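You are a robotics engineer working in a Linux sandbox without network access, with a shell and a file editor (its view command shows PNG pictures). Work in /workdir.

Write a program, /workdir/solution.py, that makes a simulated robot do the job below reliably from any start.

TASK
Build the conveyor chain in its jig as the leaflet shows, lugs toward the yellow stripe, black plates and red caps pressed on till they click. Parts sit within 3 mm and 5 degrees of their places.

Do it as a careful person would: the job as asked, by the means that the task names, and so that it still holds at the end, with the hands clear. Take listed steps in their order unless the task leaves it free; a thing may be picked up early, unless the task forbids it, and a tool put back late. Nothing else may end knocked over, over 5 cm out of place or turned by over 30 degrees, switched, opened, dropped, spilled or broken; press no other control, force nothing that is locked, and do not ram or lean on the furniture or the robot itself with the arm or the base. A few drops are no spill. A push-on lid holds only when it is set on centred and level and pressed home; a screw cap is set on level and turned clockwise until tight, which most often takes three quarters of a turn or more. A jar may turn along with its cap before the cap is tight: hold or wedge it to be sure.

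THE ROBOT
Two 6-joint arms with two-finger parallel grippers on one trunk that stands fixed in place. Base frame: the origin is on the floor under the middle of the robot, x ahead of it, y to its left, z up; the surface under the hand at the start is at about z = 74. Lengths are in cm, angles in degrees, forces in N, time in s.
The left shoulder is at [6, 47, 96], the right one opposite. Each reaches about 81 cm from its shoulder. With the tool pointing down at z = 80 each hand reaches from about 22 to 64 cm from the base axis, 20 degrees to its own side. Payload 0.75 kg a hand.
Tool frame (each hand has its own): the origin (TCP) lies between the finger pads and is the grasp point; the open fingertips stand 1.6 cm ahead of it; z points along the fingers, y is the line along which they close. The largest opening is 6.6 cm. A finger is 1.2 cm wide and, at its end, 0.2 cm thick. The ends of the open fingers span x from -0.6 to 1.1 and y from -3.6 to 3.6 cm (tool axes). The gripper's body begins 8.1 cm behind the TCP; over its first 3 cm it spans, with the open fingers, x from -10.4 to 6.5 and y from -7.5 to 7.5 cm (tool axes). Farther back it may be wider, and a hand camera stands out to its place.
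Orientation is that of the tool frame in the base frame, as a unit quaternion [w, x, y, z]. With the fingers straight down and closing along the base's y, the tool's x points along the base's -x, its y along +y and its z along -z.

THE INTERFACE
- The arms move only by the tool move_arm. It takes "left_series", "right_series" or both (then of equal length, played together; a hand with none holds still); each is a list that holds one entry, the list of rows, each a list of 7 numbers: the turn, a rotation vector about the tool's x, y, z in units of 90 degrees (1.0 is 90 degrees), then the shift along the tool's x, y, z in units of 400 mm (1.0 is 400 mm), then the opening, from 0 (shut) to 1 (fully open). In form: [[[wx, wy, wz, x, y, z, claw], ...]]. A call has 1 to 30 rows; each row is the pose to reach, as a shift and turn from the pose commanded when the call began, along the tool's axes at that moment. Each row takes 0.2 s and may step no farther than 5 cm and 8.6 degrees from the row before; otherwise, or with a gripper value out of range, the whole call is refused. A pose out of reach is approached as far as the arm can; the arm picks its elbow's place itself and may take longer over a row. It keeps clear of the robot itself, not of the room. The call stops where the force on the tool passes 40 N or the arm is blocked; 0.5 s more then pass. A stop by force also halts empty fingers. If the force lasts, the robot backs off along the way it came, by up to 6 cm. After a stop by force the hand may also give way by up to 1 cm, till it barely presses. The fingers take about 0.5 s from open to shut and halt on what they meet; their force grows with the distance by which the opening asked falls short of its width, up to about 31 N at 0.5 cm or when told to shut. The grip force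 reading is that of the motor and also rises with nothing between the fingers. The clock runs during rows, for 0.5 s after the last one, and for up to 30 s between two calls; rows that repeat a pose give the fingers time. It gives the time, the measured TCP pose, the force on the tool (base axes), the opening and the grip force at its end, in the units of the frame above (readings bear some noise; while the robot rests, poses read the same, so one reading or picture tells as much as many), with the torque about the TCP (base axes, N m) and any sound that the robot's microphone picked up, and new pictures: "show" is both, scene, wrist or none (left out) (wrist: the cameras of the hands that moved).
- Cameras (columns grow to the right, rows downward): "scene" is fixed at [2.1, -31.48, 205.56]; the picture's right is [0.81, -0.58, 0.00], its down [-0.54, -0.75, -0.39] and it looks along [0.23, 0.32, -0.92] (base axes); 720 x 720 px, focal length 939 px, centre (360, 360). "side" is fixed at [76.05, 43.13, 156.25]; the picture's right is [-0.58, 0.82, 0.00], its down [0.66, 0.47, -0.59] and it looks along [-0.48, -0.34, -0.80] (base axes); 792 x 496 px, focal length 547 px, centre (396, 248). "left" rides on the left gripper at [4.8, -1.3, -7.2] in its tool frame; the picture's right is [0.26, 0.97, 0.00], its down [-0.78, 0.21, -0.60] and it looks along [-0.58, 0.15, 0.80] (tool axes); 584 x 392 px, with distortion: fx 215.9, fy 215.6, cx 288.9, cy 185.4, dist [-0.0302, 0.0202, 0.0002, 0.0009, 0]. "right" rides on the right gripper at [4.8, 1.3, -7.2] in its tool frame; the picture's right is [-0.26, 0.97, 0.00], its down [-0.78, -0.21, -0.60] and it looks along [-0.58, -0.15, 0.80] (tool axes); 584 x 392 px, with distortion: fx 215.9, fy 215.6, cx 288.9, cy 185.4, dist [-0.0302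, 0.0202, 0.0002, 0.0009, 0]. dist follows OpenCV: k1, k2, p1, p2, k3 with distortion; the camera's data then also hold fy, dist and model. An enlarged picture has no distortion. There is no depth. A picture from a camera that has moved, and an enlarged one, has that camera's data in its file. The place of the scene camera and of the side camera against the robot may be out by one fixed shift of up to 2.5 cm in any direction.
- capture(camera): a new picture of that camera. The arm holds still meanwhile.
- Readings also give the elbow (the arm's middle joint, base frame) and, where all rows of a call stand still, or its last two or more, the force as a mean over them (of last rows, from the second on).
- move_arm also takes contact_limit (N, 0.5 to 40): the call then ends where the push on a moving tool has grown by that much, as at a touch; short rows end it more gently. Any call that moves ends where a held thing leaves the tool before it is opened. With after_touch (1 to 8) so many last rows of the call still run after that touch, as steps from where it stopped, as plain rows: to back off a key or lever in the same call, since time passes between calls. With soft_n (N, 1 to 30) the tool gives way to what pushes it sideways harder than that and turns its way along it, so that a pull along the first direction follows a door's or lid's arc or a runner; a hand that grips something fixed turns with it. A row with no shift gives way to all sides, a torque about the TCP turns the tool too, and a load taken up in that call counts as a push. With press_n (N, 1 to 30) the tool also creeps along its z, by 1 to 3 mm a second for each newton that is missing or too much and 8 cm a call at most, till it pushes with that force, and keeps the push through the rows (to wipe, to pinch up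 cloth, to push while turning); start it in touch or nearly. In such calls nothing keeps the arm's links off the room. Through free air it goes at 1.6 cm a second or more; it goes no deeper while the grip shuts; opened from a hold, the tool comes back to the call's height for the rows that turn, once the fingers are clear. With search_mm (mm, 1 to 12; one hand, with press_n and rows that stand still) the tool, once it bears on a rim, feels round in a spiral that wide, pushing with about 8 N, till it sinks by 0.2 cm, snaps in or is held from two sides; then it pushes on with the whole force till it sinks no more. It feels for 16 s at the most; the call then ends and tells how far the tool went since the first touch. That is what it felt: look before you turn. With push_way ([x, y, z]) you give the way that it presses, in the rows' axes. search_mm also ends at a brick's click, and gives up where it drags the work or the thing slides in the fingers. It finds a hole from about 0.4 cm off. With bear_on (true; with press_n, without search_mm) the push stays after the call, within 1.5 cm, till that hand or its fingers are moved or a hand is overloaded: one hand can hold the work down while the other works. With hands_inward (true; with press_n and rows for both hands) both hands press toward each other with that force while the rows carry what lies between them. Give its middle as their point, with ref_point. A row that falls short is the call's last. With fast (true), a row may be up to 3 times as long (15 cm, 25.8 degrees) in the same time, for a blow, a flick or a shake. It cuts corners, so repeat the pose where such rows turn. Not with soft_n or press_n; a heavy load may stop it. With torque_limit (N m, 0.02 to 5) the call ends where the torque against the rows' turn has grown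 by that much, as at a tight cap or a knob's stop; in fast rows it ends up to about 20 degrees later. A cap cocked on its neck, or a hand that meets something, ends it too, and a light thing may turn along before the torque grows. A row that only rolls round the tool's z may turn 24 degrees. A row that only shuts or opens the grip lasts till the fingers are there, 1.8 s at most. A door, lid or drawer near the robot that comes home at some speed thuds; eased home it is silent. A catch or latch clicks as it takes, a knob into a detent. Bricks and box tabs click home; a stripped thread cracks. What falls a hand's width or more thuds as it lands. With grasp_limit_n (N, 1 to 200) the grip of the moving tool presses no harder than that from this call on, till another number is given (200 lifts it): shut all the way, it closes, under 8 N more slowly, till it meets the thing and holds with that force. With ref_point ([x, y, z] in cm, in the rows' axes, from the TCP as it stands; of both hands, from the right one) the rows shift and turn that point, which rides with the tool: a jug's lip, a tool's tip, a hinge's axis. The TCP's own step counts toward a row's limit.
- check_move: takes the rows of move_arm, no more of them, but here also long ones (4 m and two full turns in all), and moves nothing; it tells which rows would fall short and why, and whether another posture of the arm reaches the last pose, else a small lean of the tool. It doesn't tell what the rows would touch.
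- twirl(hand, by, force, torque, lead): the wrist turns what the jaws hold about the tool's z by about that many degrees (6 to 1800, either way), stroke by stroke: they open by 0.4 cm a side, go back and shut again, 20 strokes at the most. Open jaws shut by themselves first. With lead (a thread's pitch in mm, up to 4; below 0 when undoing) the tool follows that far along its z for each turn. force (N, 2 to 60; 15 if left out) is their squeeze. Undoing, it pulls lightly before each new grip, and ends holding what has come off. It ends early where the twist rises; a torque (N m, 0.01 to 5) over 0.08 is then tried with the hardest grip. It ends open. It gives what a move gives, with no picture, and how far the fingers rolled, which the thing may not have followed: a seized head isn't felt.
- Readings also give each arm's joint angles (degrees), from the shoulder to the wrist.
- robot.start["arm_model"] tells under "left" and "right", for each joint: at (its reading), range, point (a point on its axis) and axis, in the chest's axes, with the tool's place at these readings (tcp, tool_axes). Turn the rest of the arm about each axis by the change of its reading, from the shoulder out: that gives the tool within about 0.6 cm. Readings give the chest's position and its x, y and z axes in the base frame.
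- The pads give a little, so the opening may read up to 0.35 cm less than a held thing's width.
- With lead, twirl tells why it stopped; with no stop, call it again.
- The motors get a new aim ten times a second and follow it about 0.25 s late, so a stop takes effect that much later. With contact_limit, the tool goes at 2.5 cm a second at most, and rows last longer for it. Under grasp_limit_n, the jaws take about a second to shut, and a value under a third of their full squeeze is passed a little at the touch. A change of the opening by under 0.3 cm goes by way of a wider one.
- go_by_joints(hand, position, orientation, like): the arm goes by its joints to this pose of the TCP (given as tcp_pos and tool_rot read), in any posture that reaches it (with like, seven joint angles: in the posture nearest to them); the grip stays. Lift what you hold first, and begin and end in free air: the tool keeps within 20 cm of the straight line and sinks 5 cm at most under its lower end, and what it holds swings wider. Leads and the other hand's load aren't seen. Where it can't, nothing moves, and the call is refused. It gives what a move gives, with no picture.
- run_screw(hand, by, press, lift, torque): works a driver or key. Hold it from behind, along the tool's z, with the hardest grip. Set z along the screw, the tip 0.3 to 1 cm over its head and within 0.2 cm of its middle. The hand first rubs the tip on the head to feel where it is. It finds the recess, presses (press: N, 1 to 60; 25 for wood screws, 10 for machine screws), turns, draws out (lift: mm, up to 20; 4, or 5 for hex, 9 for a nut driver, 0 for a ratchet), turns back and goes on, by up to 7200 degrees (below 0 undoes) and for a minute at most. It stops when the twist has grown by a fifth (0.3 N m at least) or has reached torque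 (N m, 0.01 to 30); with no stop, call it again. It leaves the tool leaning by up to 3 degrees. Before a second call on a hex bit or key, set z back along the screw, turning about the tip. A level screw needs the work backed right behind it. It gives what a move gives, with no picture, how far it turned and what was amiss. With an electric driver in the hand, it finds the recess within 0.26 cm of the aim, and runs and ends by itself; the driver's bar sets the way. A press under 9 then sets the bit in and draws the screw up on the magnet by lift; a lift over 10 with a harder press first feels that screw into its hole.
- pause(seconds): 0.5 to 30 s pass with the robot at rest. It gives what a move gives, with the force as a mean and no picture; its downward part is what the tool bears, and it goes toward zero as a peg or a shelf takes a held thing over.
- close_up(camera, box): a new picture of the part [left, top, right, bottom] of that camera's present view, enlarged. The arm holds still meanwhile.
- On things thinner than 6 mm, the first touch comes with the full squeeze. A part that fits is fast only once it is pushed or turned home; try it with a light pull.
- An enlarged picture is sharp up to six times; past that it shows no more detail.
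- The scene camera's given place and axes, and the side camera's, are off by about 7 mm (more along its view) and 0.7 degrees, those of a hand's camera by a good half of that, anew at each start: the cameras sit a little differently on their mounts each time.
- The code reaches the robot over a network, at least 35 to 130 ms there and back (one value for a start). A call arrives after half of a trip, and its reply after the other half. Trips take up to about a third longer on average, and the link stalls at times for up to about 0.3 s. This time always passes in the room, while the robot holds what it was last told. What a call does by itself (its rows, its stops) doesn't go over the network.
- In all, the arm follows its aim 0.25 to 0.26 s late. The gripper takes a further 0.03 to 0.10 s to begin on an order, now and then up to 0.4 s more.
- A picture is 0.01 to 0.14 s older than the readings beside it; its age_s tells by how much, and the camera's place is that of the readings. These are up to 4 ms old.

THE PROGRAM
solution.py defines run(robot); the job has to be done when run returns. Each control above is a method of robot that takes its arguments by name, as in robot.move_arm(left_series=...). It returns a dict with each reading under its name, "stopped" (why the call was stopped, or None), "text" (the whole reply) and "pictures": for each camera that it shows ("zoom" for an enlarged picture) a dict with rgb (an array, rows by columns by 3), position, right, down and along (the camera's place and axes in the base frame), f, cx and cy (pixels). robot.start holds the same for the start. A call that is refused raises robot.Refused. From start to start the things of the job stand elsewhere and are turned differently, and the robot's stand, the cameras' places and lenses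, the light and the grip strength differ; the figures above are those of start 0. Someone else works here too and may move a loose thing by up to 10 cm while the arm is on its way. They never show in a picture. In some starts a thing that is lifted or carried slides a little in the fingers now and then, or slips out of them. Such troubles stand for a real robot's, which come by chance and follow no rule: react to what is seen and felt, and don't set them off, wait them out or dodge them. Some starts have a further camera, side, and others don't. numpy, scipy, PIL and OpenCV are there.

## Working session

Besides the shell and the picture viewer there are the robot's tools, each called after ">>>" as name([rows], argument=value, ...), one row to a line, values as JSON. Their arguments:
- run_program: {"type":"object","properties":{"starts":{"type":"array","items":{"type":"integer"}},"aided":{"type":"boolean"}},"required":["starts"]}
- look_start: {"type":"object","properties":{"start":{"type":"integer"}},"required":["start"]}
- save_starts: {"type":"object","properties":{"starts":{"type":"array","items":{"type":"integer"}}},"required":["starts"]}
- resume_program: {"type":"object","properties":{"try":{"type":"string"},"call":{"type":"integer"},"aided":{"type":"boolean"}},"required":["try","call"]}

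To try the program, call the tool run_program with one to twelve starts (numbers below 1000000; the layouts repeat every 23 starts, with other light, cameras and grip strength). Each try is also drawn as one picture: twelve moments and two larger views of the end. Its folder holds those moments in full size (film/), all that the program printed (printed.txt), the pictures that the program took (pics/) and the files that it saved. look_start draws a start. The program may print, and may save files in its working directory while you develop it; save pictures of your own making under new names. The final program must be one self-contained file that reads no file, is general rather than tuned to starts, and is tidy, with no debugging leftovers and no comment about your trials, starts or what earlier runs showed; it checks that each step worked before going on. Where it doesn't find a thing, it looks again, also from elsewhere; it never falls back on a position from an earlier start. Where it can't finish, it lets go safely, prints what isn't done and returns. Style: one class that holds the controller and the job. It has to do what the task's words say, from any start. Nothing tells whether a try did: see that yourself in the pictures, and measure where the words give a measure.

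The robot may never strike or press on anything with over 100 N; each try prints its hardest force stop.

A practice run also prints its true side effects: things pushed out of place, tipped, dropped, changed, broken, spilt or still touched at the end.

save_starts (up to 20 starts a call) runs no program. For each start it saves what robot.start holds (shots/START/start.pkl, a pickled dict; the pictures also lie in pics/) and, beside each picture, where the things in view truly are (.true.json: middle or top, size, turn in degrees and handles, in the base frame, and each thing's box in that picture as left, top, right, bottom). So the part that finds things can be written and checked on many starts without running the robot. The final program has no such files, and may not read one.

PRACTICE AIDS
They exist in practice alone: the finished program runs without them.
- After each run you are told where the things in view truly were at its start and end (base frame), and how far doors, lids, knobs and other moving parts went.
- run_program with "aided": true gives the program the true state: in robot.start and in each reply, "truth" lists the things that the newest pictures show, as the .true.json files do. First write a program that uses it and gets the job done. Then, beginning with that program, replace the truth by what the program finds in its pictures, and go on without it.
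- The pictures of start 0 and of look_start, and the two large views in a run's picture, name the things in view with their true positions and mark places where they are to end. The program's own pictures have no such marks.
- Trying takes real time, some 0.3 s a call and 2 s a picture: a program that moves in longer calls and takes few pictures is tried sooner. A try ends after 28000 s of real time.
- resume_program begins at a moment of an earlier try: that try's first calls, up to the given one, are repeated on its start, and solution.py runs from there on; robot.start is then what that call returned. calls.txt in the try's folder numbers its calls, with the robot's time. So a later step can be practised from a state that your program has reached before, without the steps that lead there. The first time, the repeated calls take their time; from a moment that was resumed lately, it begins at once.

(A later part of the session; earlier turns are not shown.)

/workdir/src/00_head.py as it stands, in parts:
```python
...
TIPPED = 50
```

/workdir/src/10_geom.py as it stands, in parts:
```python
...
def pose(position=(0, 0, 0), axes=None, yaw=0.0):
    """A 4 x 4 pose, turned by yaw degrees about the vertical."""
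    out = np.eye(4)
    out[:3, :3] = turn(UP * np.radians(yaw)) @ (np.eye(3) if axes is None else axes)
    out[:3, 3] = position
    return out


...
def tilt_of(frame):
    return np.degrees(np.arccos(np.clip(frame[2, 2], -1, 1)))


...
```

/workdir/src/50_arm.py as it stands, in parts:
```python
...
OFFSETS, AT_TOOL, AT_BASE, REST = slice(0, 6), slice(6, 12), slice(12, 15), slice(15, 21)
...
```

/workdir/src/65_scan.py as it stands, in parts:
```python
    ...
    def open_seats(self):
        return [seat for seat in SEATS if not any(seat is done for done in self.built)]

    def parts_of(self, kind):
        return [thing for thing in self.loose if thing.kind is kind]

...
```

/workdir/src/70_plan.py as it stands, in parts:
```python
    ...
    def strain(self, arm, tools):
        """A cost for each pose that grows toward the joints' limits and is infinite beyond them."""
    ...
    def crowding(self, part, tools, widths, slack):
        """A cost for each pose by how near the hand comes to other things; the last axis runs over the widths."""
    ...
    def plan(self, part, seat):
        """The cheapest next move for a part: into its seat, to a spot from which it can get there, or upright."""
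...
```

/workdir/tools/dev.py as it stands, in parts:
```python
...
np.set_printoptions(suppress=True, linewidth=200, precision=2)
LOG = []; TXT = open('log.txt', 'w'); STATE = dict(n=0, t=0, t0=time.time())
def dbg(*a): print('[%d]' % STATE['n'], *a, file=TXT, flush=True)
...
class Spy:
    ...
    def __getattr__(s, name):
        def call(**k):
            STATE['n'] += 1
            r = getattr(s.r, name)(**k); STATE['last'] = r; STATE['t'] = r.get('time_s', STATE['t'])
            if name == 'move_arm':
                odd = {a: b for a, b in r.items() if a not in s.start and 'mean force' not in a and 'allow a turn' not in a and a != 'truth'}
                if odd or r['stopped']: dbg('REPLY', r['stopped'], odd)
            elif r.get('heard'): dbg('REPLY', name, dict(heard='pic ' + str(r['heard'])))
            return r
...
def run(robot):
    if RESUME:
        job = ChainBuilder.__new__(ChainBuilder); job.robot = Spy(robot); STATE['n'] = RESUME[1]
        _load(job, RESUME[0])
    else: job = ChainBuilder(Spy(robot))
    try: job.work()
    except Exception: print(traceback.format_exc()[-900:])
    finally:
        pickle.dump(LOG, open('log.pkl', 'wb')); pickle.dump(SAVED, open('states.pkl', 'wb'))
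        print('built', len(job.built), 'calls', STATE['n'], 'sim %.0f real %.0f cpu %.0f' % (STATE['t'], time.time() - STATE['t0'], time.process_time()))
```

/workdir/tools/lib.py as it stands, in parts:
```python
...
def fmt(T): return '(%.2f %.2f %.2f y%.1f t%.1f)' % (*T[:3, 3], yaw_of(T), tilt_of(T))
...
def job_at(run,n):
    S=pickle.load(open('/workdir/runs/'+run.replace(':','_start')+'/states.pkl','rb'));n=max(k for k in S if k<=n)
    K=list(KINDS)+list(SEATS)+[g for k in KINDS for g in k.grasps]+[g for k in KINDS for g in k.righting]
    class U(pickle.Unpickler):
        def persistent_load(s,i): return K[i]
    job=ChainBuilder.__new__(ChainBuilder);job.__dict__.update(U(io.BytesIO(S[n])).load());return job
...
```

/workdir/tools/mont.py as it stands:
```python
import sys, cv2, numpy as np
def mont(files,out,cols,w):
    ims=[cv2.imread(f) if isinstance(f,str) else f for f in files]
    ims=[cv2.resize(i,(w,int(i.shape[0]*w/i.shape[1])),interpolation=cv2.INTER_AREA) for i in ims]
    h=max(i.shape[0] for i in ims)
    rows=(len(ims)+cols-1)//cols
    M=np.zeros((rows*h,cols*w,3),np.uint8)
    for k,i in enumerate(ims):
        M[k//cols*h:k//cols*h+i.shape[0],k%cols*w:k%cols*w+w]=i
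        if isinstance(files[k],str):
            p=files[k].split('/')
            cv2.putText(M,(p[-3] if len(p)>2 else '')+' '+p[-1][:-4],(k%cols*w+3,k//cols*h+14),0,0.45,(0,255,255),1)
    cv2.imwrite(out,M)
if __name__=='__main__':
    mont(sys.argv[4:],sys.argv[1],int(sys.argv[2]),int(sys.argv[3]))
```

```bash
cd /workdir && cat src/70_plan.py src/75_handle.py src/80_job.py
```

```text
    # ------------------------------------------------------------ choosing arm and grasp

    def strain(self, arm, tools):
        """A cost for each pose that grows toward the joints' limits and is infinite beyond them."""
        raised = np.array(tools)
        raised[..., 2, 3] = CARRY_LEVEL
        joints = joints_for(arm, [tools, raised])
        room = np.minimum(joints - JOINT_LIMITS[0], JOINT_LIMITS[1] - joints).min((0, -1))
        costs = 2 * np.exp(-np.abs(room) / 8) + 8 * tools[..., 2, 1] ** 2
        return np.where((room > 0) & (tools[..., 2, 2] < -0.6), costs, np.inf)

    def crowding(self, part, tools, widths, slack):
        """A cost for each pose by how near the hand comes to other things; the last axis runs over the widths."""
        edge = 18.5 + np.mean([arm.errors[AT_BASE][0] for arm in self.arms])
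        solids = self.obstacles(part) + block_solids(oblong(-50, edge, -60, 60), 0, 83) + TABLE_TOP
        solids = [solid for solid in solids if clearance(tools[..., :3, 3], [solid]).min() < 16]
        costs = []
        for column, width in zip(tools.swapaxes(0, 1), widths):
            points, needed = hand_points(min(width + slack, FULL_OPENING), width)
            points = np.array([carry(tool, points) for tool in column])
            costs.append(6 * np.maximum(1 - clearance(points + UP * 0.3, solids) / needed, 0).max(1) ** 2)
        return np.array(costs).T

    def free_spots(self, part):
        """Poses on the table at which a part could be set down, and costs for how near they are to other things."""
        spots = np.array([(*self.jig[:2, 3] + step, TABLE) for step in product(range(-15, 16, 3), range(-30, 31, 3))])
        room = clearance(spots - UP * 10, self.obstacles(part)) - part.kind.radius
        room = np.minimum(room, (spots[:, 0] - 24) / 2)
        yaws = range(0, 360 // len(part.kind.turns), 30)
        return (np.array([pose(spot, yaw=yaw) for spot in spots[room > 0.8] for yaw in yaws]),
                np.repeat(6 * np.exp(-room[room > 0.8] / 1.5), len(yaws)))

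    def takes(self, part, grasps):
        """The cost of picking a part up for each arm, slack, turn and grasp."""
        tools = part.pose @ part.kind.turns[:, None] @ np.array([grasp.tool for grasp in grasps])
        widths = [grasp.width for grasp in grasps]
        costs = np.array([self.crowding(part, tools, widths, slack) + 0.5 / slack for slack in SLACKS])
        costs += [grasp.cost for grasp in grasps] + shunned(part, tools)
        return np.array([costs + self.strain(arm, tools) for arm in self.arms])

    def gives(self, part, seat, takes):
        """Where a part may go next, its seat first, and the cost from there on for each arm, place, turn and grasp."""
        grasps, home = part.kind.grasps, self.jig @ seat.pose
        tools = part.kind.turns[:, None] @ np.array([grasp.tool for grasp in grasps])
        own, widths = np.array([(grasp.cost, grasp.width) for grasp in grasps]).T
        at_home = self.crowding(part, home @ tools, widths, 0.7) + [0 if grasp.steady else np.inf for grasp in grasps]
        seats = np.array([at_home + self.strain(arm, home @ tools) for arm in self.arms])
        if (takes + seats.min(1)).min() <= DETOUR:
            return [home], seats[:, None]
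        spots, near = self.free_spots(part)
        near += DETOUR + 0.02 * norm(spots[:, :3, 3] - home[:3, 3], axis=1)
        there = np.array([self.strain(arm, spots[:, None, None] @ tools) for arm in self.arms])
        onward = (there.min(2) + own + seats.min(1)[:, None]).min((0, 2)) + near
        best = np.argsort((there.min(2) + takes[:, None]).min((0, 2)) + onward)[:24]
        there = there[:, best] + [self.crowding(part, spot @ tools, widths, SLACKS[0]) for spot in spots[best]]
        onward = (there.min(2) + own + seats.min(1)[:, None]).min((0, 2)) + near[best]
        return [home, *spots[best]], np.hstack([seats[:, None], there + onward[:, None, None]])

    def plan(self, part, seat):
        """The cheapest next move for a part: into its seat, to a spot from which it can get there, or upright."""
        kind = part.kind
        tipped = tilt_of(part.pose) > TIPPED and kind.righting
        grasps = kind.righting if tipped else kind.grasps
        takes = self.takes(part, grasps)
        goals, gives = [None], np.zeros(takes.shape)
        if not tipped:
            goals, gives = self.gives(part, seat, takes.min((1, 2)))
        totals = takes.min((1, 2)) + gives.min((1, 2))
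        side, index = least_at(totals)
        slack, turned = least_at(takes[side][..., index])
        goal, goal_turned = least_at(gives[side][..., index])
        return SimpleNamespace(cost=totals.min(), arm=self.arms[side], part=part, grasp=grasps[index],
                               slack=SLACKS[slack], turn=kind.turns[turned], goal=goals[goal],
                               goal_turn=kind.turns[goal_turned], seats=goal == 0 and not tipped)

    # ------------------------------------------------------------ handling a part

    def pick(self, plan):
        """Takes the part, over which the hand stands."""
        arm, part, grasp = plan.arm, plan.part, plan.grasp
        tool = part.pose @ plan.turn @ grasp.tool
        back = unit(UP - tool[:3, 1] * tool[2, 1])
        top = min(carry(part.pose, part.kind.corners)[:, 2].max() - tool[2, 3] + FINGERTIP, 3) + 0.5
        fingers, around = carry(tool, hand_points(FULL_OPENING, grasp.width)[0][:18]), self.obstacles(part)
        rise = max(top, 1.8)
        while rise < 6 and clearance(fingers + back * rise, around).min() < 0.3:
            rise += 0.5
        self.settle(arm, shifted(tool, back * rise), 0.25)
        if not self.sight(arm, part):
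            raise RuntimeError(f"the {part.kind.name} was lost from sight")
        tool = part.pose @ plan.turn @ grasp.tool
        part.misses.append(tool)
        self.set_opening(arm, grasp.width + plan.slack)
        self.settle(arm, shifted(tool, back * max(top, 1.2)), 0.1)
        self.land(arm, shifted(tool, -UP * 0.25 * grasp.flush), True, back)
        before = true_tool(arm)
        if before[2, 3] > tool[2, 3] + 0.5:
            raise RuntimeError(f"the fingers did not get down around the {part.kind.name}")
        self.set_opening(arm, 0)
        if abs(arm.width + 0.15 - grasp.width) > 0.35 or arm.width < 0.03:
            self.set_opening(arm, grasp.width + plan.slack)
            raise RuntimeError(f"the fingers missed the {part.kind.name}")
        part.grip = inv(before) @ part.pose @ plan.turn
        part.grip[1, 3] = inv(grasp.tool)[1, 3]
        arm.held, part.grasp = part, grasp
        self.move(arm, shifted(before, UP * 2.5))
        self.look_at_held(arm)

    def watch_held(self, arm, picture):
        """Measures how the held part sits in the fingers."""
        part, tool = arm.held, true_tool(arm)
        shape, guess = part.kind.shape, tool @ part.grip
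        hiders, tips = solids_at(fingers_shape(arm.width), tool), carry(tool, UP)
        doubt = spread(2 if part.kind.radius > 2 else 1, 0.12)
        found = fit(shape, guess, [picture], doubt, 10, hiders, tips)
        for swing in (0, -10, 10, -20, 20, -35, 35):
            if found.score < 0.55:
                start = nudged(guess, np.r_[tool[:3, 1] * np.radians(swing), 0, 0, 0], tips)
                start = fit(shape, slide(shape, start, picture, 40, hiders), [picture], doubt * 9, 20, hiders).pose
                found = better(found, fit(shape, start, [picture], doubt, 8, hiders))
        if found.score < 0.4:
            raise RuntimeError(f"the {part.kind.name} was not made out in the fingers")
        part.grip = inv(tool) @ found.pose

    def check_grip(self, arm):
        """Refuses a grip in which the part has turned or slid too far to be set in."""
        grip, grasp = arm.held.grip, arm.held.grasp
        lean, twist = np.degrees(np.arccos(-grip[2, 2])), abs(grip[1, 2]) * max(grasp.width, 3)
        slid = carry(inv(grip), UP * FINGERTIP) - carry(grasp.tool, UP * FINGERTIP)
        if lean > 40 or twist > 0.6 or slid[2] > (0.22 if grasp.flush else 0.65):
            raise RuntimeError(f"the {arm.held.kind.name} has slid in the fingers")

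    def look_at_held(self, arm):
        self.watch_held(arm, self.look(arm, carry(true_tool(arm) @ arm.held.grip, arm.held.kind.corners), 1.5))

    def let_go(self, arm, slack=0.9):
        part, arm.held = arm.held, None
        part.pose, part.misses = true_tool(arm) @ part.grip, []
        self.set_opening(arm, arm.width + slack)

    def set_down(self, arm, goal):
        """Lowers the held part until it stands on the table, and lets go."""
        part = arm.held
        part.misses.append(goal @ inv(part.grip))
        self.travel(arm, shifted(goal @ inv(part.grip), UP * 3.5))
        with suppress(RuntimeError):
            self.look_at_held(arm)
        tool = goal @ inv(part.grip)
        if norm(gap(tool, part.misses[-1])[:3]) > 0.2:
            raise RuntimeError(f"the {part.kind.name} has turned in the fingers")
        self.settle(arm, shifted(tool, UP * 1.5), 0.25, 2)
        for rise in (0.7, -0.15):
            self.land(arm, shifted(tool, UP * rise), touches=True)
            if true_tool(arm)[2, 3] > tool[2, 3] + rise + 0.3:
                break
        self.let_go(arm, 1.4)
        part.pose = goal
        if tilt_of(goal) > 8:
            self.look_for(arm, part)

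    def put_aside(self, arm):
        """Sets the held part down at a free spot nearby, as level as the hand can."""
        part = arm.held
        spots, near = self.free_spots(part)
        stands = np.array([nearly_level(part, lean) for lean in (25, 32, 39, 46)])
        tools = spots[:, None, None] @ part.kind.turns[:, None] @ stands @ inv(part.grip)
        costs = self.strain(arm, tools) + 0.01 * norm(joints_for(arm, tools) - arm.joints, axis=-1)
        costs += near[:, None, None] + [0.1 * tilt_of(stand) for stand in stands] + shunned(part, tools)
        best = np.argsort(costs.min((1, 2)))[:40]
        tools, costs = tools[best], costs[best]
        costs += [self.crowding(part, some, [arm.width] * len(stands), 1.4) for some in tools]
        while costs.min() < 50 and not self.reaches(arm, tools[least_at(costs)]):
            costs[least_at(costs)[0]] += 50
        self.set_down(arm, tools[least_at(costs)] @ part.grip)

    def look_at_seat(self, arm, seat, height):
        points = carry(self.jig @ seat.pose, seat.kind.corners)
        return self.look(arm, [points, points + UP * (height - seat.kind.level)], 5.5 - 0.9 * seat.kind.radius)

    def watch_seat(self, arm, seat, height):
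        """Looks at a seat and at the part held over it; gives how far the part is below that height."""
        picture = self.look_at_seat(arm, seat, height)
        self.watch_held(arm, picture)
        if not self.locate(arm, picture) and not self.look_at_jig(arm):
            raise RuntimeError("the jig was not made out")
        return height - self.held_height(arm, seat)

    def over_seat(self, arm, seat, turned, height):
        """The pose of the hand at which its part is right over the seat, at a height from the jig's top."""
        self.check_grip(arm)
        return shifted(self.jig @ seat.pose @ turned @ inv(arm.held.grip), UP * (height - seat.kind.level))

    def line_up(self, arm, seat, turned, height):
        for _ in range(4):
            self.settle(arm, self.over_seat(arm, seat, turned, height), 0.1)
            self.watch_seat(arm, seat, height)
            if norm(gap(self.over_seat(arm, seat, turned, height), true_tool(arm)) * [2, 2, 2, 1, 1, 0.4]) < 0.15:
                return

    def held_height(self, arm, seat):
        """How high over the jig's top the higher end of the held part is."""
        return ends_of(seat, inv(self.jig) @ true_tool(arm) @ arm.held.grip)[:, 2].max()

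    def enter(self, arm, seat, turned, entry):
        """Gets the held part over the top of a pin, post or bush, or over a pocket's rim."""
        pocket = seat.kind is PIN_LINK
        for attempt, aside in enumerate(FEELERS):
            goal = self.over_seat(arm, seat, turned, entry - (0.35 if pocket else 0.2))
            # A link that is on its pin already can only swing about it to find the post.
            step = np.r_[0, 0, aside[0] / PITCH, 0, 0, 0] if entry == POST_TOP else np.r_[0, 0, 0, aside]
            self.land(arm, nudged(goal, step, goal[:3, 3]), touches=True)
            depth = 0
            if not pocket:
                self.bear(arm, 3)
                depth = self.watch_seat(arm, seat, entry)
            if depth < 0.25 and not self.clicked:
                dbg('MORE %.2f' % depth)
                self.rub(arm)
                depth = self.watch_seat(arm, seat, entry)
            dbg('ENTRY', seat.kind.name, seat.joints, entry, attempt, 'h=%.2f' % (entry - depth), fg(gap(inv(self.jig) @ true_tool(arm) @ arm.held.grip, seat.pose @ turned)), 'click' * self.clicked)
            if self.clicked or depth > (0.1 if pocket else 0.22):
                return
            self.settle(arm, self.over_seat(arm, seat, turned, entry + 0.3), 0.1, 2)
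        raise RuntimeError(f"the {seat.kind.name} did not go on")

    def press_home(self, arm, seat):
        """Pushes the held part down until it lies on the one below it, or clicks."""
        kind = seat.kind
        depth = kind.level - self.held_height(arm, seat)
        for push in (5, 9, 12) if kind.clicks else (2, 3, 4):
            self.move(arm, shifted(true_tool(arm), UP * depth), 0.7, push)
            depth = self.watch_seat(arm, seat, kind.level)
            dbg('PUSH', push, 'h=%.2f' % (kind.level - depth), 'click' * self.clicked)
            if self.clicked if kind.clicks else depth > -0.25:
                break

    def shows(self, arm, seat):
        """Tells whether a picture shows a part at home in the seat."""
        picture = self.look_at_seat(arm, seat, seat.kind.level)
        self.locate(arm, picture, seat)
        shrunk = [(planes + (0, 0, 0, 0.09), corners) for planes, corners in solids_at(self.assembly(), self.jig)]
        found = fit(seat.kind.shape, self.jig @ seat.pose, [picture], spread(0.3, 0.02), 4, self.in_hand(arm) + shrunk)
        dbg('SEATED', seat.kind.name, seat.joints, '%.2f' % found.score, found.count, 'click' * self.clicked)
        return found.count > 50 and found.score > (0.62 if seat.kind is PIN_LINK else 0.47)

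    def leave(self, arm):
        """Lets go of a part in the jig and lifts the hand off it."""
        with suppress(RuntimeError):
            self.move(arm, true_tool(arm))
        self.placed = arm, arm.held
        self.let_go(arm)
        self.move(arm, shifted(true_tool(arm), UP * 3.5))

    def tamp(self, arm, seat, part):
        """Presses a loose part home with the shut fingertips, if it is seen to be on its pins."""
        if not (self.look_at_jig(arm) and self.sight(arm, part)):
            return
        aside = np.abs(ends_of(seat, inv(self.jig @ seat.pose) @ part.pose)) - np.abs(ends_of(seat, np.eye(4)))
        dbg('NOTE tamp', np.abs(aside).max(0))
        if (np.abs(aside) > (0.3, 0.3, 0.7)).any():
            return
        self.set_opening(arm, 0)
        tool = true_tool(arm)
        tip = carry(tool, (np.clip(-4 * tool[2, 0], -0.45, 0.45), 0, FINGERTIP))
        tool = shifted(tool, carry(self.jig @ seat.pose, UP * seat.kind.height) - tip)
        self.settle(arm, shifted(tool, UP * 1.6), 0.1)
        self.land(arm, tool, touches=True)
        for _ in range(5):
            if not self.clicked:
                self.bear(arm, 4)
        self.move(arm, shifted(true_tool(arm), UP * 3.5))
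        self.set_opening(arm, FULL_OPENING)

    def shows_from_above(self, arm, seat):
        self.hover(arm, (self.jig @ seat.pose)[:2, 3], 11, -40 * arm.sign)
        return self.look_at_jig(arm) and self.shows(arm, seat)

    def check_seat(self, seat):
        """Counts the part that was left in the jig as built if it has clicked home or is seen at home."""
        arm, part = self.placed
        self.set_opening(arm, FULL_OPENING)
        dbg('NOTE shows' if seat.kind.clicks and not self.shows(arm, seat) else '')
        if seat.kind.clicks and not self.clicked:
            self.tamp(arm, seat, part)
        home = self.clicked if seat.kind.clicks else self.shows(arm, seat) or self.shows_from_above(arm, seat)
        self.placed, self.clicked = None, False
        if home:
            self.loose = [thing for thing in self.loose if thing is not part]
            self.built.append(seat)

    def insert(self, arm, seat, turned):
        """Lowers the held part into its seat and lets go."""
        self.travel(arm, self.over_seat(arm, seat, turned, seat.entries[0] + 2))
        self.look_at_jig(arm)
        self.watch_seat(arm, seat, seat.entries[0] + 2)
        self.line_up(arm, seat, turned, seat.entries[0] + 0.4)
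        self.clicked = False
        for entry in seat.entries:
            if self.held_height(arm, seat) > entry - 0.25:
                self.enter(arm, seat, turned, entry)
        self.press_home(arm, seat)
        self.leave(arm)

    # ------------------------------------------------------------ the job

    def reaches(self, arm, tool):
        """Asks the robot whether the hand gets to a pose without meeting the robot's body."""
        aim = tool_at(arm, joints_for(arm, shifted(tool, -UP * 0.7)))
        if aim[0, 3] - 25 * aim[0, 2] > 32:
            return True
        reply = self.robot.check_move(**{arm.side + "_series": [rows_for(arm, [aim])]})
        return "body" not in reply["text"]

    def approach(self, seat):
        """Chooses a part for a seat and brings a hand over it; gives the plan once the part was seen there."""
        for _ in range(12):
            self.seek(seat.kind)
            parts = self.parts_of(seat.kind)
            on_jig = [part for part in parts
                      if (np.abs(carry(inv(self.jig) @ part.pose, part.kind.corners)) < (16, 3, 30)).all(1).any()]
            plans = [self.plan(part, seat) for part in on_jig or parts]
            plan = min(plans, key=lambda one: one.cost - 0.03 * one.part.pose[1, 3], default=None)
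            if plan is None or plan.cost == np.inf:
                break
            dbg('PLAN', seat.kind.name, seat.joints, plan.arm.side, 'cost %.1f' % plan.cost, fmt(plan.part.pose), 'tool', fmt(plan.part.pose @ plan.turn @ plan.grasp.tool @ pose(axes=DOWN)), 'w', plan.grasp.width, plan.slack, plan.seats, plan.goal is not None and fmt(plan.goal))
            arm, part, before = plan.arm, plan.part, plan.part.pose
            self.travel(arm, shifted(before @ plan.turn @ plan.grasp.tool, UP * 7))
            self.set_opening(arm, FULL_OPENING)
            if not self.sight(arm, part):
                self.look_for(arm, part)
            elif not self.reaches(arm, part.pose @ plan.turn @ plan.grasp.tool):
                part.misses.append(part.pose @ plan.turn @ plan.grasp.tool)
            elif norm(gap(part.pose, before) * [5, 5, 5, 1, 1, 1]) < 0.9:
                return plan
        return None

    def advance(self, seat):
        """Moves a part into the seat or nearer to it; tells whether there was one to move."""
        plan = self.approach(seat)
        if plan:
            self.pick(plan)
            if plan.seats:
                self.insert(plan.arm, seat, plan.goal_turn)
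            elif plan.goal is None:
                self.put_aside(plan.arm)
            else:
                self.set_down(plan.arm, plan.goal @ plan.goal_turn)
        return plan is not None

    def check_pin_links(self, arm):
        """Makes sure of the pin links that nothing holds down yet, and looks for any that has left its pocket."""
        held_down = {joint for seat in self.built if seat.kind is BUSH_LINK for joint in seat.joints}
        for seat in self.built:
            if held_down.isdisjoint(seat.joints) and not self.shows_from_above(arm, seat):
                self.built = [other for other in self.built if other is not seat]
                self.hunt(arm, seat.kind, (self.jig @ seat.pose)[:2, 3])

    def recover(self, arm, seat):
        """Gets a hand clear after trouble, and leaves, puts down or looks for the part that it had."""
        part = arm.held
        if part:
            place = (inv(self.jig) @ true_tool(arm) @ part.grip)[:3, 3]
            lost, low = arm.width < EMPTY, place[2] - seat.entries[0]
            if norm(place[:2] - seat.pose[:2, 3]) < 1 and (self.clicked or low < (3 if lost else -0.5)):
                self.leave(arm)
            elif lost:
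                self.let_go(arm)
        self.free(arm)
        if self.placed or self.unready:
            return
        if arm.held:
            self.put_aside(arm)
        elif part:
            self.look_for(arm, part)
        self.check_pin_links(arm)

    def step(self, seat):
        """Does the next thing toward filling a seat; tells whether there is hope of filling it."""
        try:
            if self.troubled:
                for arm in self.arms:
                    if not arm.parked:
                        self.recover(arm, seat)
                self.troubled = False
            elif self.unready:
                self.prepare(self.unready[0])
                del self.unready[0]
            elif self.placed:
                self.check_seat(seat)
            else:
                return self.advance(seat)
        except (RuntimeError, self.robot.Refused) as trouble:
            dbg('TROUBLE', trouble)
            self.troubled = True
        return True

    def prepare(self, arm):
        self.calibrate(arm)
        if not self.leaflet:
            self.find_leaflet(arm)
        self.survey(arm)
        dbg('COUNTS' * (arm is self.arms[0]), [sum(t.kind is k for t in self.loose) for k in KINDS])

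    def finish(self):
        """Puts down whatever is still held, takes the hands away and tells what is not done."""
        for arm in sorted(self.arms * 3, key=lambda one: one.parked):
            try:
                if arm.held:
                    self.put_aside(arm)
                self.park(arm)
            except (RuntimeError, self.robot.Refused):
                arm.held = arm.held if arm.width >= EMPTY else None
                self.free(arm)
        for seat in self.open_seats():
            print(f"Not done: the {seat.kind.name} at joints {seat.joints}.")

    def work(self):
        """Fills the seats in the leaflet's order, and gives up after thirty steps that get no further."""
        most = steps = 0
        while self.open_seats() and steps < 30 and self.step(self.open_seats()[0]):
            most, steps = max(most, len(self.built)), 0 if len(self.built) > most else steps + 1
        self.finish()


def run(robot):
    ChainBuilder(robot).work()
```

```bash
cd /workdir && mkdir -p keep/src024 && cp src/*.py keep/src024/ && python3 - <<'E'
import re
s=open('tools/dev.py').read()
s=s.replace("""            STATE['n'] += 1
""","""            STATE['n'] += 1; STATE['m'] = STATE.get('m', 0) + 1
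            if STATE['m'] > LIMIT[0] or time.time() - STATE['t0'] > LIMIT[1]: raise KeyboardInterrupt
""")
s=s.replace("LOG = []; TXT","LIMIT = [1500, 3600]\nLOG = []; TXT")
s=s.replace("    except Exception: print(traceback","    except KeyboardInterrupt: print('DEV LIMIT')\n    except Exception: print(traceback")
open('tools/dev.py','w').write(s)
E
cat tmp/drop.py; cat sm; cat lg; cat tools/lib.py | head -70; W=170 ./lg 024:27 0 99999 | tail -25
```

```text
# practice: let parts fall on purpose, to exercise the recovery
_insert = ChainBuilder.insert
def insert(self, arm, seat, turned):
    rng = STATE.setdefault('rng', np.random.default_rng(int(abs(self.robot.start['left_tcp_pos'][0] * 1000 + self.jig[0, 1] * 1e6))))
    done = STATE.setdefault('dropped', [])
    k = [s is seat for s in SEATS].index(True)
    if k in DROPS and k not in done:
        done.append(k)
        T = self.over_seat(arm, seat, turned, 8)
        T = shifted(T, np.r_[rng.uniform(-4.5, 4.5), rng.uniform(0, 5) * arm.sign, 0])
        if rng.random() < .4: T = nudged(T, np.r_[self.jig[:3, 0] * rng.uniform(.3, .6), 0, 0, 0], T[:3, 3])
        self.travel(arm, T)
        dbg('NOTE drop')
        arm.opening = FULL_OPENING; self.send(arm, [arm.aim]); self.set_opening(arm, 0)
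    return _insert(self, arm, seat, turned)
ChainBuilder.insert = insert
#!/usr/bin/env python3
# sm RUN[:start] [from] [to] : compact story of runs
import sys,re,glob
a=sys.argv[1]; lo=int(sys.argv[2]) if len(sys.argv)>2 else 0; hi=int(sys.argv[3]) if len(sys.argv)>3 else 10**6
ds=['/workdir/runs/'+a.replace(':','_start')] if ':' in a else sorted(glob.glob('/workdir/runs/%s_*'%a),key=lambda d:int(d.split('start')[1]))
S={'pin link':'P','bush link':'B','roller':'R','black plate':'K','lug plate':'L','cap':'C'}
for d in ds:
    out=[];last=None
    for l in open(d+'/log.txt'):
        m=re.match(r'\[(\d+)\] (COUNTS|PLAN|TROUBLE|SEATED|REPLY|ENTRY|NOTE) (.*)',l)
        if not m or not lo<=int(m[1])<=hi: continue
        n,t,r=m.groups()
        for k,v in S.items(): r=r.replace('the '+k,v).replace(k,v)
        r=r.replace('the ','').replace('; commanded pose is now measured one','')
        if t=='COUNTS': out.append(r.replace(', ',''))
        elif t=='PLAN':
            q=re.match(r'(\w) \[(\d).*?\] (\w)\w+ cost (\S+)',r); s=q[1]+q[2]
            out.append(('| %s '%s if s!=last else '')+'%s%s'%(q[3],n)+('' if 'True' in r else '>')+('(%.0f)'%float(q[4]) if float(q[4])>6 else ''));last=s
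        elif t=='TROUBLE': out.append('!%s:%s!'%(n,re.sub(r'(left|right) arm |stopped: stopped in row \d+ \(\w+ hand\): ','',r)[:34]))
        elif t=='NOTE': out.append('{%s %s}'%(n,r[:40]))
        elif t=='SEATED':
            v=float(re.findall(r'-?\d+\.\d+',r)[0]);out.append('ok' if v>.55 else 'seat%.2f'%v)
        elif t=='ENTRY':
            k=int(re.search(r' (\d+) h=',r)[1])
            if k>1:
                if out and out[-1][0]=='e': out.pop()
                out.append('e%d'%k)
        elif 'heard' in r and "'snap'" not in r: out.append('%s:%s'%(n,re.search(r"'heard': '(.*?)'",r)[1]))
    print(d.split('/')[-1][4:]+':',' '.join(out))
#!/bin/sh
# lg RUN from to [grep -v pattern]
f=$(ls -d /workdir/runs/$(echo $1 | sed 's/:/_start/')* | head -1)/log.txt
case $1 in *:*) f=/workdir/runs/$(echo $1 | sed 's/:/_start/')/log.txt;; esac
awk -v a=$2 -v b=$3 '{n=substr($1,2)+0} n>=a&&n<=b' $f | grep -v -E "${4:-zzzz}" | sed 's/  */ /g' | cut -c1-${W:-170}
import pickle,glob,sys,time,json,os
for f in sorted(glob.glob('/workdir/src/*.py')): exec(compile(open(f).read(),f,'exec')) if not os.path.basename(f)[0] in '6789' else None
exec(''.join(open(f).read() for f in sorted(glob.glob('/workdir/src/[6-9]*.py'))))
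sys.path.insert(0,'/workdir/tools')
from mont import mont
np.set_printoptions(suppress=True,linewidth=200,precision=2)
def fmt(T): return '(%.2f %.2f %.2f y%.1f t%.1f)' % (*T[:3, 3], yaw_of(T), tilt_of(T))
def fg(g): return '<%.1f %.1f %.1f | %.2f %.2f %.2f>' % (*np.degrees(g[:3]), *g[3:])
class Run:
    def __init__(s,name):
        s.dir=glob.glob('/workdir/runs/'+name.replace(':','_start')+('' if ':' in name else '*'))[0];s.log=pickle.load(open(s.dir+'/log.pkl','rb'))
        F=sorted(glob.glob(s.dir+'/pics/*zoom.png'),key=lambda f:int(f.split('/')[-1].split('_')[0]));P=[l for l in s.log if l['what']=='pic']
        if len(F)!=len(P): print('pics',len(F),'logged',len(P))
        s.pics={l['n']:dict(l,file=f) for l,f in zip(P,F)}
        for l in P:
            f=s.dir+'/p%d.jpg'%l['n']
            if os.path.exists(f): s.pics[l['n']]=dict(l,file=f)
    def pic(s,n):
        l=s.pics[n];p=new_picture(dict(rgb=cv2.imread(l['file'])[...,::-1],f=l['f'],cx=l['centre'][0]+.5,cy=l['centre'][1]+.5),l['camera']);p.l=l;p.n=n;p.tool=l['camera']@inv(l['eye']);return p
    def fits(s,n): return [l for l in s.log if l['what']=='fit' and l['n']==n]
def draw(p,items,hiders=(),s=1.5,im=None):
    if im is None: im=cv2.resize(np.clip(p.rgb,0,255).astype(np.uint8)[...,::-1],None,fx=s,fy=s,interpolation=cv2.INTER_CUBIC)
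    for sh,T in items:
        v=visible_edges(sh,T,p,hiders)
        if not len(v.index): continue
        o,w=edges_near(p,v,3);h=(w*np.exp(-.5*(o/1.1)**2)).max(1)
        for u,k in zip(v.pixels,h): cv2.circle(im,tuple(int(round(x*16)) for x in (u+.5)*s-.5),16,(0,255,255) if k>.4 else (255,0,255),-1,cv2.LINE_AA,4)
    return im
def label(im,t,at=(4,22),c=(0,255,255),k=.7): cv2.putText(im,t,tuple(map(int,at)),0,k,(0,0,0),4);cv2.putText(im,t,tuple(map(int,at)),0,k,c,1,cv2.LINE_AA);return im
def calib(build,par,free,pics,Ts,doubt,hid=None,its=(10,8,6,4,3,3,2,2),sig=0.3):
    """build(par[,pic]) -> shape; each picture has its own pose with prior covariance doubt"""
    par=dict(par);p0=dict(par);Ts=list(Ts);G=list(Ts);n=len(free);W=inv(doubt)
    for width in its:
        H=np.zeros((n+6*len(pics),)*2);g=np.zeros(len(H));sc=[];cache={}
        for i,(p,T) in enumerate(zip(pics,Ts)):
            a=(p.key,) if build.__code__.co_argcount>1 else ()
            if a not in cache: cache[a]=(build(SimpleNamespace(**par),*a),[build(SimpleNamespace(**{**par,k:par[k]+1e-5}),*a) for k in free])
            sh,shs=cache[a]
            v=visible_edges(sh,T,p,hid[i] if hid else ());o,w=edges_near(p,v,max(width,3));eye=carry(inv(T),p.camera[:3,3])
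            Jp=np.array([((project(p,carry(T,all_edges(s2,eye)[0][v.index]))-v.pixels)*v.normals).sum(1)/1e-5 for s2 in shs]).T
            Jp[np.abs(Jp)>1000]=0
            Jm=np.c_[Jp,edge_rates(p,v,T[:3,3])];vt=w**2*np.exp(-.5*(o/(width/2.2))**2);vt/=vt.sum(1,keepdims=True)+.15
            ix=np.r_[np.arange(n),n+6*i+np.arange(6)];H[np.ix_(ix,ix)]+=Jm.T@(Jm*vt.sum(1)[:,None]);g[ix]+=Jm.T@(vt*o).sum(1)
            H[np.ix_(ix[n:],ix[n:])]+=W;g[ix[n:]]-=W@gap(T,G[i])
            sc.append((w*np.exp(-.5*(o/1.1)**2)).max(1).mean())
        H[range(n),range(n)]+=1/sig**2;g[:n]-=np.array([par[k]-p0[k] for k in free])/sig**2
        d=np.linalg.solve(H,g)
        for k,x in zip(free,d): par[k]+=x
        Ts=[nudged(T,d[n+6*i:n+6*i+6],T[:3,3]) for i,T in enumerate(Ts)]
    sd=np.sqrt(np.diag(inv(H)))
    print(' '.join('%s=%.3f(%.3f)'%(k,par[k],s) for k,s in zip(free,sd)),'score',np.round(sc,2))
    return par,Ts
def scene_of(p):
    """assembly shape and hiders for a logged picture"""
    l=p.l;job=ChainBuilder.__new__(ChainBuilder);job.built=SEATS[:l['built']]
    hid=solids_at(fingers_shape(l['width']),p.tool)
    if l['held']: hid=hid+solids_at(KIND[l['held'][0]].shape,p.tool@l['held'][1])
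    return job.assembly(),hid
KIND={k.name:k for k in KINDS}
import io
def job_at(run,n):
    S=pickle.load(open('/workdir/runs/'+run.replace(':','_start')+'/states.pkl','rb'));n=max(k for k in S if k<=n)
    K=list(KINDS)+list(SEATS)+[g for k in KINDS for g in k.grasps]+[g for k in KINDS for g in k.righting]
    class U(pickle.Unpickler):
        def persistent_load(s,i): return K[i]
    job=ChainBuilder.__new__(ChainBuilder);job.__dict__.update(U(io.BytesIO(S[n])).load());return job
def dbg(*a): pass
[164] fit pin link identify<scan<look_for s=0.86 n=218 (61.84 -2.13 73.99 y-36.1 t0.8) <-0.0 0.0 0.0 | 0.00 0.00 -0.00>
[164] fit lug plate identify<scan<look_for s=0.55 n=172 (61.90 -2.11 73.92 y-36.2 t0.6) <0.6 0.1 1.7 | 0.38 0.06 -0.08>
[164] fit lug plate identify<scan<look_for s=0.55 n=172 (61.91 -2.11 73.91 y-36.2 t0.7) <0.0 -0.0 -0.0 | 0.01 0.00 -0.01>
[164] fit lug plate identify<scan<look_for s=0.54 n=165 (62.46 -1.96 73.17 y142.0 t4.9) <2.8 -4.0 -0.0 | 0.94 0.22 -0.83>
[164] fit lug plate identify<scan<look_for s=0.55 n=166 (62.78 -1.88 72.74 y141.1 t6.1) <-0.6 -1.7 -0.9 | 0.32 0.09 -0.43>
[164] fit pin link identify<scan<look_for s=0.86 n=218 (61.84 -2.13 73.99 y-36.1 t0.8) <-0.0 0.7 0.0 | 0.00 0.00 -0.00>
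[164] fit pin link identify<scan<look_for s=0.86 n=218 (61.84 -2.13 73.99 y-36.1 t0.8) <-0.0 0.0 0.0 | -0.00 -0.00 0.00>
[164] fit lug plate identify<scan<look_for s=0.55 n=172 (61.90 -2.11 73.93 y-36.2 t0.6) <0.6 0.2 -0.1 | 0.06 0.01 -0.06>
[164] fit lug plate identify<scan<look_for s=0.55 n=172 (61.91 -2.11 73.92 y-36.2 t0.7) <0.0 -0.1 -0.0 | 0.01 0.00 -0.01>
[164] fit lug plate identify<scan<look_for s=0.54 n=165 (62.54 -1.94 73.06 y141.8 t5.2) <2.7 -4.4 -2.0 | 0.70 0.19 -0.93>
[164] fit lug plate identify<scan<look_for s=0.55 n=166 (62.80 -1.87 72.72 y141.0 t6.2) <-0.4 -1.3 -0.7 | 0.26 0.07 -0.34>
[165] fit lug plate identify<scan<look_for s=0.12 n=172 (39.79 -1.97 73.33 y-79.6 t0.8) <-0.8 0.1 -3.8 | 0.14 0.08 -0.67>
[165] fit lug plate identify<scan<look_for s=0.13 n=172 (39.78 -1.96 73.27 y-79.9 t3.3) <-0.1 3.1 -0.4 | -0.00 0.01 -0.07>
[165] fit lug plate identify<scan<look_for s=0.13 n=171 (39.80 -1.97 73.41 y100.4 t2.2) <-1.5 -1.6 -3.7 | 0.15 0.08 -0.59>
[165] fit lug plate identify<scan<look_for s=0.13 n=171 (39.82 -1.96 73.37 y100.2 t2.5) <-0.7 0.4 -0.2 | 0.02 0.01 -0.04>
[165] fit lug plate identify<scan<look_for s=0.13 n=171 (39.76 -2.01 73.40 y99.6 t0.5) <-0.1 0.5 -0.7 | -0.06 -0.05 0.03>
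[165] fit lug plate identify<scan<look_for s=0.13 n=171 (39.74 -2.03 73.45 y99.4 t1.0) <-0.4 0.4 -0.2 | -0.02 -0.02 0.06>
[165] fit lug plate identify<scan<look_for s=0.13 n=172 (39.76 -2.01 73.40 y-80.4 t0.6) <-0.0 0.6 -0.7 | -0.07 -0.05 0.03>
[165] fit lug plate identify<scan<look_for s=0.13 n=172 (39.74 -2.03 73.47 y-80.6 t1.2) <-0.5 0.5 -0.2 | -0.02 -0.02 0.07>
[166] r swing<travel<hover 8 (43.79 3.85 85.03 y38.0 t27.7) lag [ 0.1 0.5 0.1 0.2 -0.6 -0.4] F [1.4, 1.3, 2.3] w 6.6
[167] fit jig locate<look_at_jig<shows_from_above s=0.84 n=632 (46.75 2.93 75.94 y-89.1 t0.1) <-0.1 0.1 -0.1 | 0.08 -0.07 -0.06>
[168] fit jig locate<shows<shows_from_above s=0.79 n=643 (46.69 3.00 75.99 y-89.2 t0.2) <-0.1 0.1 -0.1 | 0.02 0.00 -0.01>
[168] fit pin link shows<shows_from_above<check_pin_links s=0.89 n=211 (46.58 8.07 75.61 y-89.4 t0.1) <-0.1 0.1 -0.3 | -0.00 -0.01 0.01>
[168] SEATED pin link [1, 2] 0.89 211 
[169] r swing<park<finish 14 (32.06 -39.89 98.48 y-0.6 t1.3) lag [-0.1 -0.7 0.8 -0.4 0.2 0.1] F [3.3, 2.0, 1.1] w 6.6
```

```bash
cd /workdir && ./sm 024:27; ./sm 024:26 100 400; ./sm 024:29 560 700; cat tools/see.py; python3 - <<'E'
exec(open('tools/lib.py').read())
for run,n in (('024:27',169),('024:26',9999),('024:29',9999)):
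    job=job_at(run,n); seat=job.open_seats()[0]
    print(run,'jig',fmt(job.jig),'leaf',job.leaflet[0][1][1:3], [a.errors[AT_BASE] for a in job.arms])
    for p in job.parts_of(seat.kind):
        g=p.kind.righting if tilt_of(p.pose)>TIPPED else p.kind.grasps
        tools=p.pose@p.kind.turns[:,None]@np.array([x.tool for x in g])
        print(fmt(p.pose),job.plan(p,seat).cost,[job.strain(a,tools).min() for a in job.arms], job.crowding(p,tools,[x.width for x in g],.7).min())
E
```

```text
start27: [2363242] | P1 l103 ok | P3 r128 {140 drop} !142:P slipped out of fingers! ok
start26: ok | P3 r126 {139 drop} 140:thud !141:P slipped out of fingers! ok l202>(28) !211:fingers did not get down around P! ok
start29: ok | R5 l587>(13)
# see.py run cols width n n n-m ...  (prefix r: raw)
exec(open('/workdir/tools/lib.py').read())
if os.path.exists('/workdir/tmp/a.jpg'): os.remove('/workdir/tmp/a.jpg')
R=Run(sys.argv[1]);ims=[]
for a in sys.argv[4:]:
    if ':' in a: R=Run(a);continue
    raw=a[0]=='r';a=a.lstrip('r').split('-')
    for n in range(int(a[0]),int(a[-1])+1):
        if n not in R.pics: continue
        p=R.pic(n);im=draw(p,[])
        if not raw:
            for l in R.fits(n):
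                if 'dots' in l:
                    for u,k in zip(*l['dots']): cv2.circle(im,tuple(int(round(x*16)) for x in (u+.5)*1.5-.5),16,(0,255,255) if k>.4 else (255,0,255),-1,cv2.LINE_AA,4)
        ims.append(label(im,'%d %s'%(n,p.l['who'].split('<')[0])))
mont(ims,'/workdir/tmp/a.jpg',int(sys.argv[2]),int(sys.argv[3]))
024:27 jig (46.67 3.00 76.00 y-89.1 t0.0) leaf [[ 61.27  19.27  74.37]
 [ 69.93 -21.83  74.1 ]] [array([-1.62, -2.16,  0.  ]), array([-0.16, -2.65, -0.07])]
(61.84 -2.13 74.00 y-36.1 t0.0) inf [np.float64(inf), np.float64(inf)] 0.0
024:26 jig (49.00 5.33 76.00 y-89.1 t0.0) leaf [[ 63.57  25.69  74.44]
 [ 72.43 -15.36  74.14]] [array([0.76, 0.06, 0.11]), array([ 3.13, -0.3 ,  0.38])]
(65.24 0.80 73.89 y-49.0 t0.0) inf [np.float64(inf), np.float64(inf)] 0.0
024:29 jig (47.00 9.33 76.00 y-92.6 t0.0) leaf [[ 71.58  30.34  74.3 ]
 [ 66.04 -11.29  73.85]] [array([ 0.35,  1.87, -0.15]), array([-2.63,  1.45, -0.02])]
(58.74 1.37 74.00 y0.0 t0.0) 13.059089195979187 [np.float64(1.3878913232332206), np.float64(inf)] 0.0
```

```bash
cd /workdir && W=190 ./lg 024:29 586 620 'identify' | head -40; ./sm 024:29 400 590; W=190 ./lg 024:29 586 620 | grep 'roller identify' | tail -4
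```

```text
[586] r set_opening<check_seat<step 1 (46.34 0.94 81.89 y68.8 t32.3) lag [ 0. -1.6 0.3 -0.3 -0.4 -0.1] F [3.5, 3.7, -2.2] w 6.57
[586] 
[587] fit jig locate<shows<check_seat s=0.63 n=712 (47.01 9.29 75.98 y-92.6 t0.0) <-0.0 0.0 0.0 | 0.01 -0.05 -0.02>
[587] fit roller shows<check_seat<step s=0.80 n=107 (46.66 1.71 76.39 y-92.6 t0.1) <0.0 0.0 -0.0 | 0.00 -0.01 -0.01>
[587] SEATED roller [4] 0.80 107 
[587] PLAN roller [5] left cost 13.1 (58.74 1.37 74.00 y0.0 t0.0) tool (57.94 2.04 75.85 y-40.0 t40.0) w 2.86 1.6 False (35.00 -8.67 74.00 y0.0 t0.0)
[588] r swing<park<travel 13 (31.99 -40.14 98.24 y0.1 t1.2) lag [ 0.4 -0.7 0.3 -1.1 0.5 1.1] F [3.6, 1.4, 0.0] w 6.57
[589] l swing<travel<approach 14 (57.47 1.66 82.41 y-40.1 t40.1) lag [ 0.6 0. 0.1 -0.9 0.2 1.1] F [0.0, -0.8, 1.4] w 6.59
[590] fit roller sight<approach<advance s=0.00 n=116 (58.74 1.37 74.00 y0.0 t0.0) <0.0 0.0 0.0 | -0.00 0.00 -0.00>
[590] fit roller sight<approach<advance s=0.00 n=106 (58.45 1.72 73.68 y0.6 t2.5) <0.0 -0.0 -0.0 | 0.00 -0.06 0.01>
[590] fit roller sight<approach<advance s=0.00 n=106 (58.45 1.72 73.68 y0.6 t2.5) <0.0 0.0 -0.0 | 0.01 -0.00 0.00>
[591] l swing<travel<hover 9 (44.18 9.42 106.34 y2.7 t24.4) lag [ 0.4 -1.5 1.1 -0.8 -0.2 0.4] F [4.5, -5.0, 2.0] w 6.59
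[593] l swing<travel<hover 6 (48.01 2.95 89.15 y2.7 t23.8) lag [-0.1 0.4 -0.2 -0.8 -0.9 0.3] F [-5.5, 5.5, -0.9] w 6.59
[595] l swing<travel<hover 3 (49.93 10.50 88.63 y0.9 t11.8) lag [ 0.2 -1.3 0.3 -0.5 0.1 0.6] F [8.6, -7.3, -1.0] w 6.59
[597] l swing<travel<hover 2 (49.36 6.23 89.28 y1.1 t16.2) lag [ 0.3 0.6 -0.5 -0.4 -0.3 0.2] F [-5.9, 5.0, -0.4] w 6.59
[599] l swing<travel<hover 3 (52.20 14.70 89.32 y0.3 t4.2) lag [-0.2 0.3 -0. -0.4 -0.1 0.1] F [-7.6, 5.5, -0.8] w 6.59
[600] fit roller fit_in_both<examine<<genexpr> s=0.38 n=83 (49.39 11.56 73.25 y86.2 t85.7) <0.5 4.9 -3.8 | 0.17 0.16 -0.73>
[600] fit roller fit_in_both<examine<<genexpr> s=0.41 n=62 (49.06 11.62 76.15 y84.1 t76.1) <-0.5 -9.5 0.1 | -0.13 -0.24 -0.08>
[600] fit roller fit_in_both<examine<<genexpr> s=0.41 n=65 (49.23 11.75 75.47 y84.1 t76.0) <-0.4 -9.6 0.1 | -0.01 -0.03 -0.01>
[600] fit roller fit_in_both<examine<<genexpr> s=0.08 n=78 (49.14 11.49 74.73 y83.9 t84.1) <0.0 -1.5 -1.9 | -0.15 -0.21 -0.01>
[600] fit roller fit_in_both<examine<<genexpr> s=0.09 n=78 (49.32 12.06 73.96 y80.9 t82.4) <0.1 -3.3 -4.6 | -0.02 0.43 -0.03>
[600] fit roller fit_in_both<examine<<genexpr> s=0.10 n=78 (49.24 11.48 73.19 y78.5 t86.7) <0.6 1.0 -8.0 | -0.15 -0.08 -0.06>
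[600] fit roller fit_in_both<examine<<genexpr> s=0.25 n=78 (49.43 11.20 72.37 y84.9 t79.2) <-0.3 -6.4 0.1 | -0.01 -0.29 -0.14>
[600] fit roller fit_in_both<examine<<genexpr> s=0.31 n=78 (49.34 11.10 71.99 y87.3 t89.1) <0.2 3.5 0.2 | -0.15 -0.31 0.23>
[600] fit roller fit_in_both<examine<<genexpr> s=0.29 n=78 (49.55 11.27 71.21 y90.3 t90.5) <0.0 4.9 2.9 | 0.01 -0.07 0.20>
[600] fit roller fit_in_both<examine<<genexpr> s=0.28 n=78 (49.69 11.39 70.67 y92.1 t91.4) <-0.1 5.8 4.4 | 0.11 0.13 0.40>
[600] fit roller fit_in_both<examine<<genexpr> s=0.38 n=63 (49.06 11.61 76.14 y84.1 t76.0) <-0.0 -0.1 -0.0 | -0.00 -0.00 -0.00>
[600] fit roller fit_in_both<examine<<genexpr> s=0.02 n=96 (49.05 11.66 76.14 y84.1 t76.0) <-0.0 0.0 0.0 | -0.01 0.04 -0.00>
[600] fit roller fit_in_both<examine<<genexpr> s=0.41 n=66 (49.06 11.61 76.14 y84.0 t76.0) <0.0 -0.0 -0.0 | 0.00 -0.00 0.00>
[600] try 0.02 0.41 96 66 (49.05 11.66 76.14 y84.1 t76.0)
[600] fit roller fit_in_both<examine<<genexpr> s=0.11 n=96 (49.12 10.48 73.97 y94.4 t75.6) <-0.8 -5.2 6.8 | 0.00 0.08 -0.24>
[600] fit roller fit_in_both<examine<<genexpr> s=0.40 n=65 (48.83 11.19 76.98 y84.3 t76.0) <2.6 0.5 -10.2 | -0.13 0.25 0.06>
[600] fit roller fit_in_both<examine<<genexpr> s=0.07 n=90 (48.84 10.54 76.09 y93.0 t77.1) <0.3 1.5 -1.7 | -0.15 -0.28 -0.10>
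[600] fit roller fit_in_both<examine<<genexpr> s=0.05 n=89 (49.03 10.51 75.39 y93.1 t77.2) <0.2 1.6 -1.6 | -0.01 -0.20 -0.06>
[600] fit roller fit_in_both<examine<<genexpr> s=0.14 n=94 (49.14 10.55 74.27 y88.5 t67.1) <2.1 -8.3 -3.8 | 0.06 -0.05 -0.44>
[600] fit roller fit_in_both<examine<<genexpr> s=0.23 n=93 (49.10 10.62 73.94 y85.8 t70.5) <2.7 -4.9 -7.4 | -0.03 0.14 -0.03>
[600] fit roller fit_in_both<examine<<genexpr> s=0.33 n=78 (48.91 10.46 73.54 y90.3 t84.9) <0.3 9.3 -6.5 | -0.26 0.08 0.32>
[600] fit roller fit_in_both<examine<<genexpr> s=0.18 n=95 (49.21 10.37 72.84 y91.0 t67.6) <1.4 -7.9 -1.3 | -0.00 0.11 0.35>
[600] fit roller fit_in_both<examine<<genexpr> s=0.18 n=95 (49.29 10.14 72.48 y90.5 t66.2) <1.8 -9.2 -1.5 | 0.05 -0.01 0.73>
[600] fit roller fit_in_both<examine<<genexpr> s=0.36 n=87 (49.25 10.06 70.94 y85.0 t78.3) <2.2 2.8 -10.0 | -0.04 0.02 -0.07>
start29: ok | R2 l438 {450 drop} !452:R slipped out of fingers! {463 found (37.55 15.37 73.92 y-15.3 t0.4)} l463 ok | R3 r505 ok | R4 r539 !544:R was lost from sight! r546 {555 found (56.43 -1.58 73.94 y-52.1 t0.1)} r555 ok | R5 l587>(13)
[607] fit roller identify<scan<look_for s=0.95 n=139 (65.15 -2.63 74.08 y-0.0 t0.2) <-0.0 -0.2 -0.0 | 0.01 0.00 0.08>
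[607] fit roller identify<scan<look_for s=0.95 n=139 (65.15 -2.63 74.08 y-0.0 t0.2) <-0.0 0.0 -0.0 | -0.00 0.00 0.00>
[607] fit roller identify<scan<look_for s=0.95 n=139 (65.15 -2.63 74.08 y0.0 t0.2) <-0.0 -0.2 -0.0 | -0.00 0.00 0.00>
[607] fit roller identify<scan<look_for s=0.95 n=139 (65.15 -2.63 74.08 y0.0 t0.2) <-0.0 -0.0 -0.0 | 0.00 -0.00 -0.00>
```

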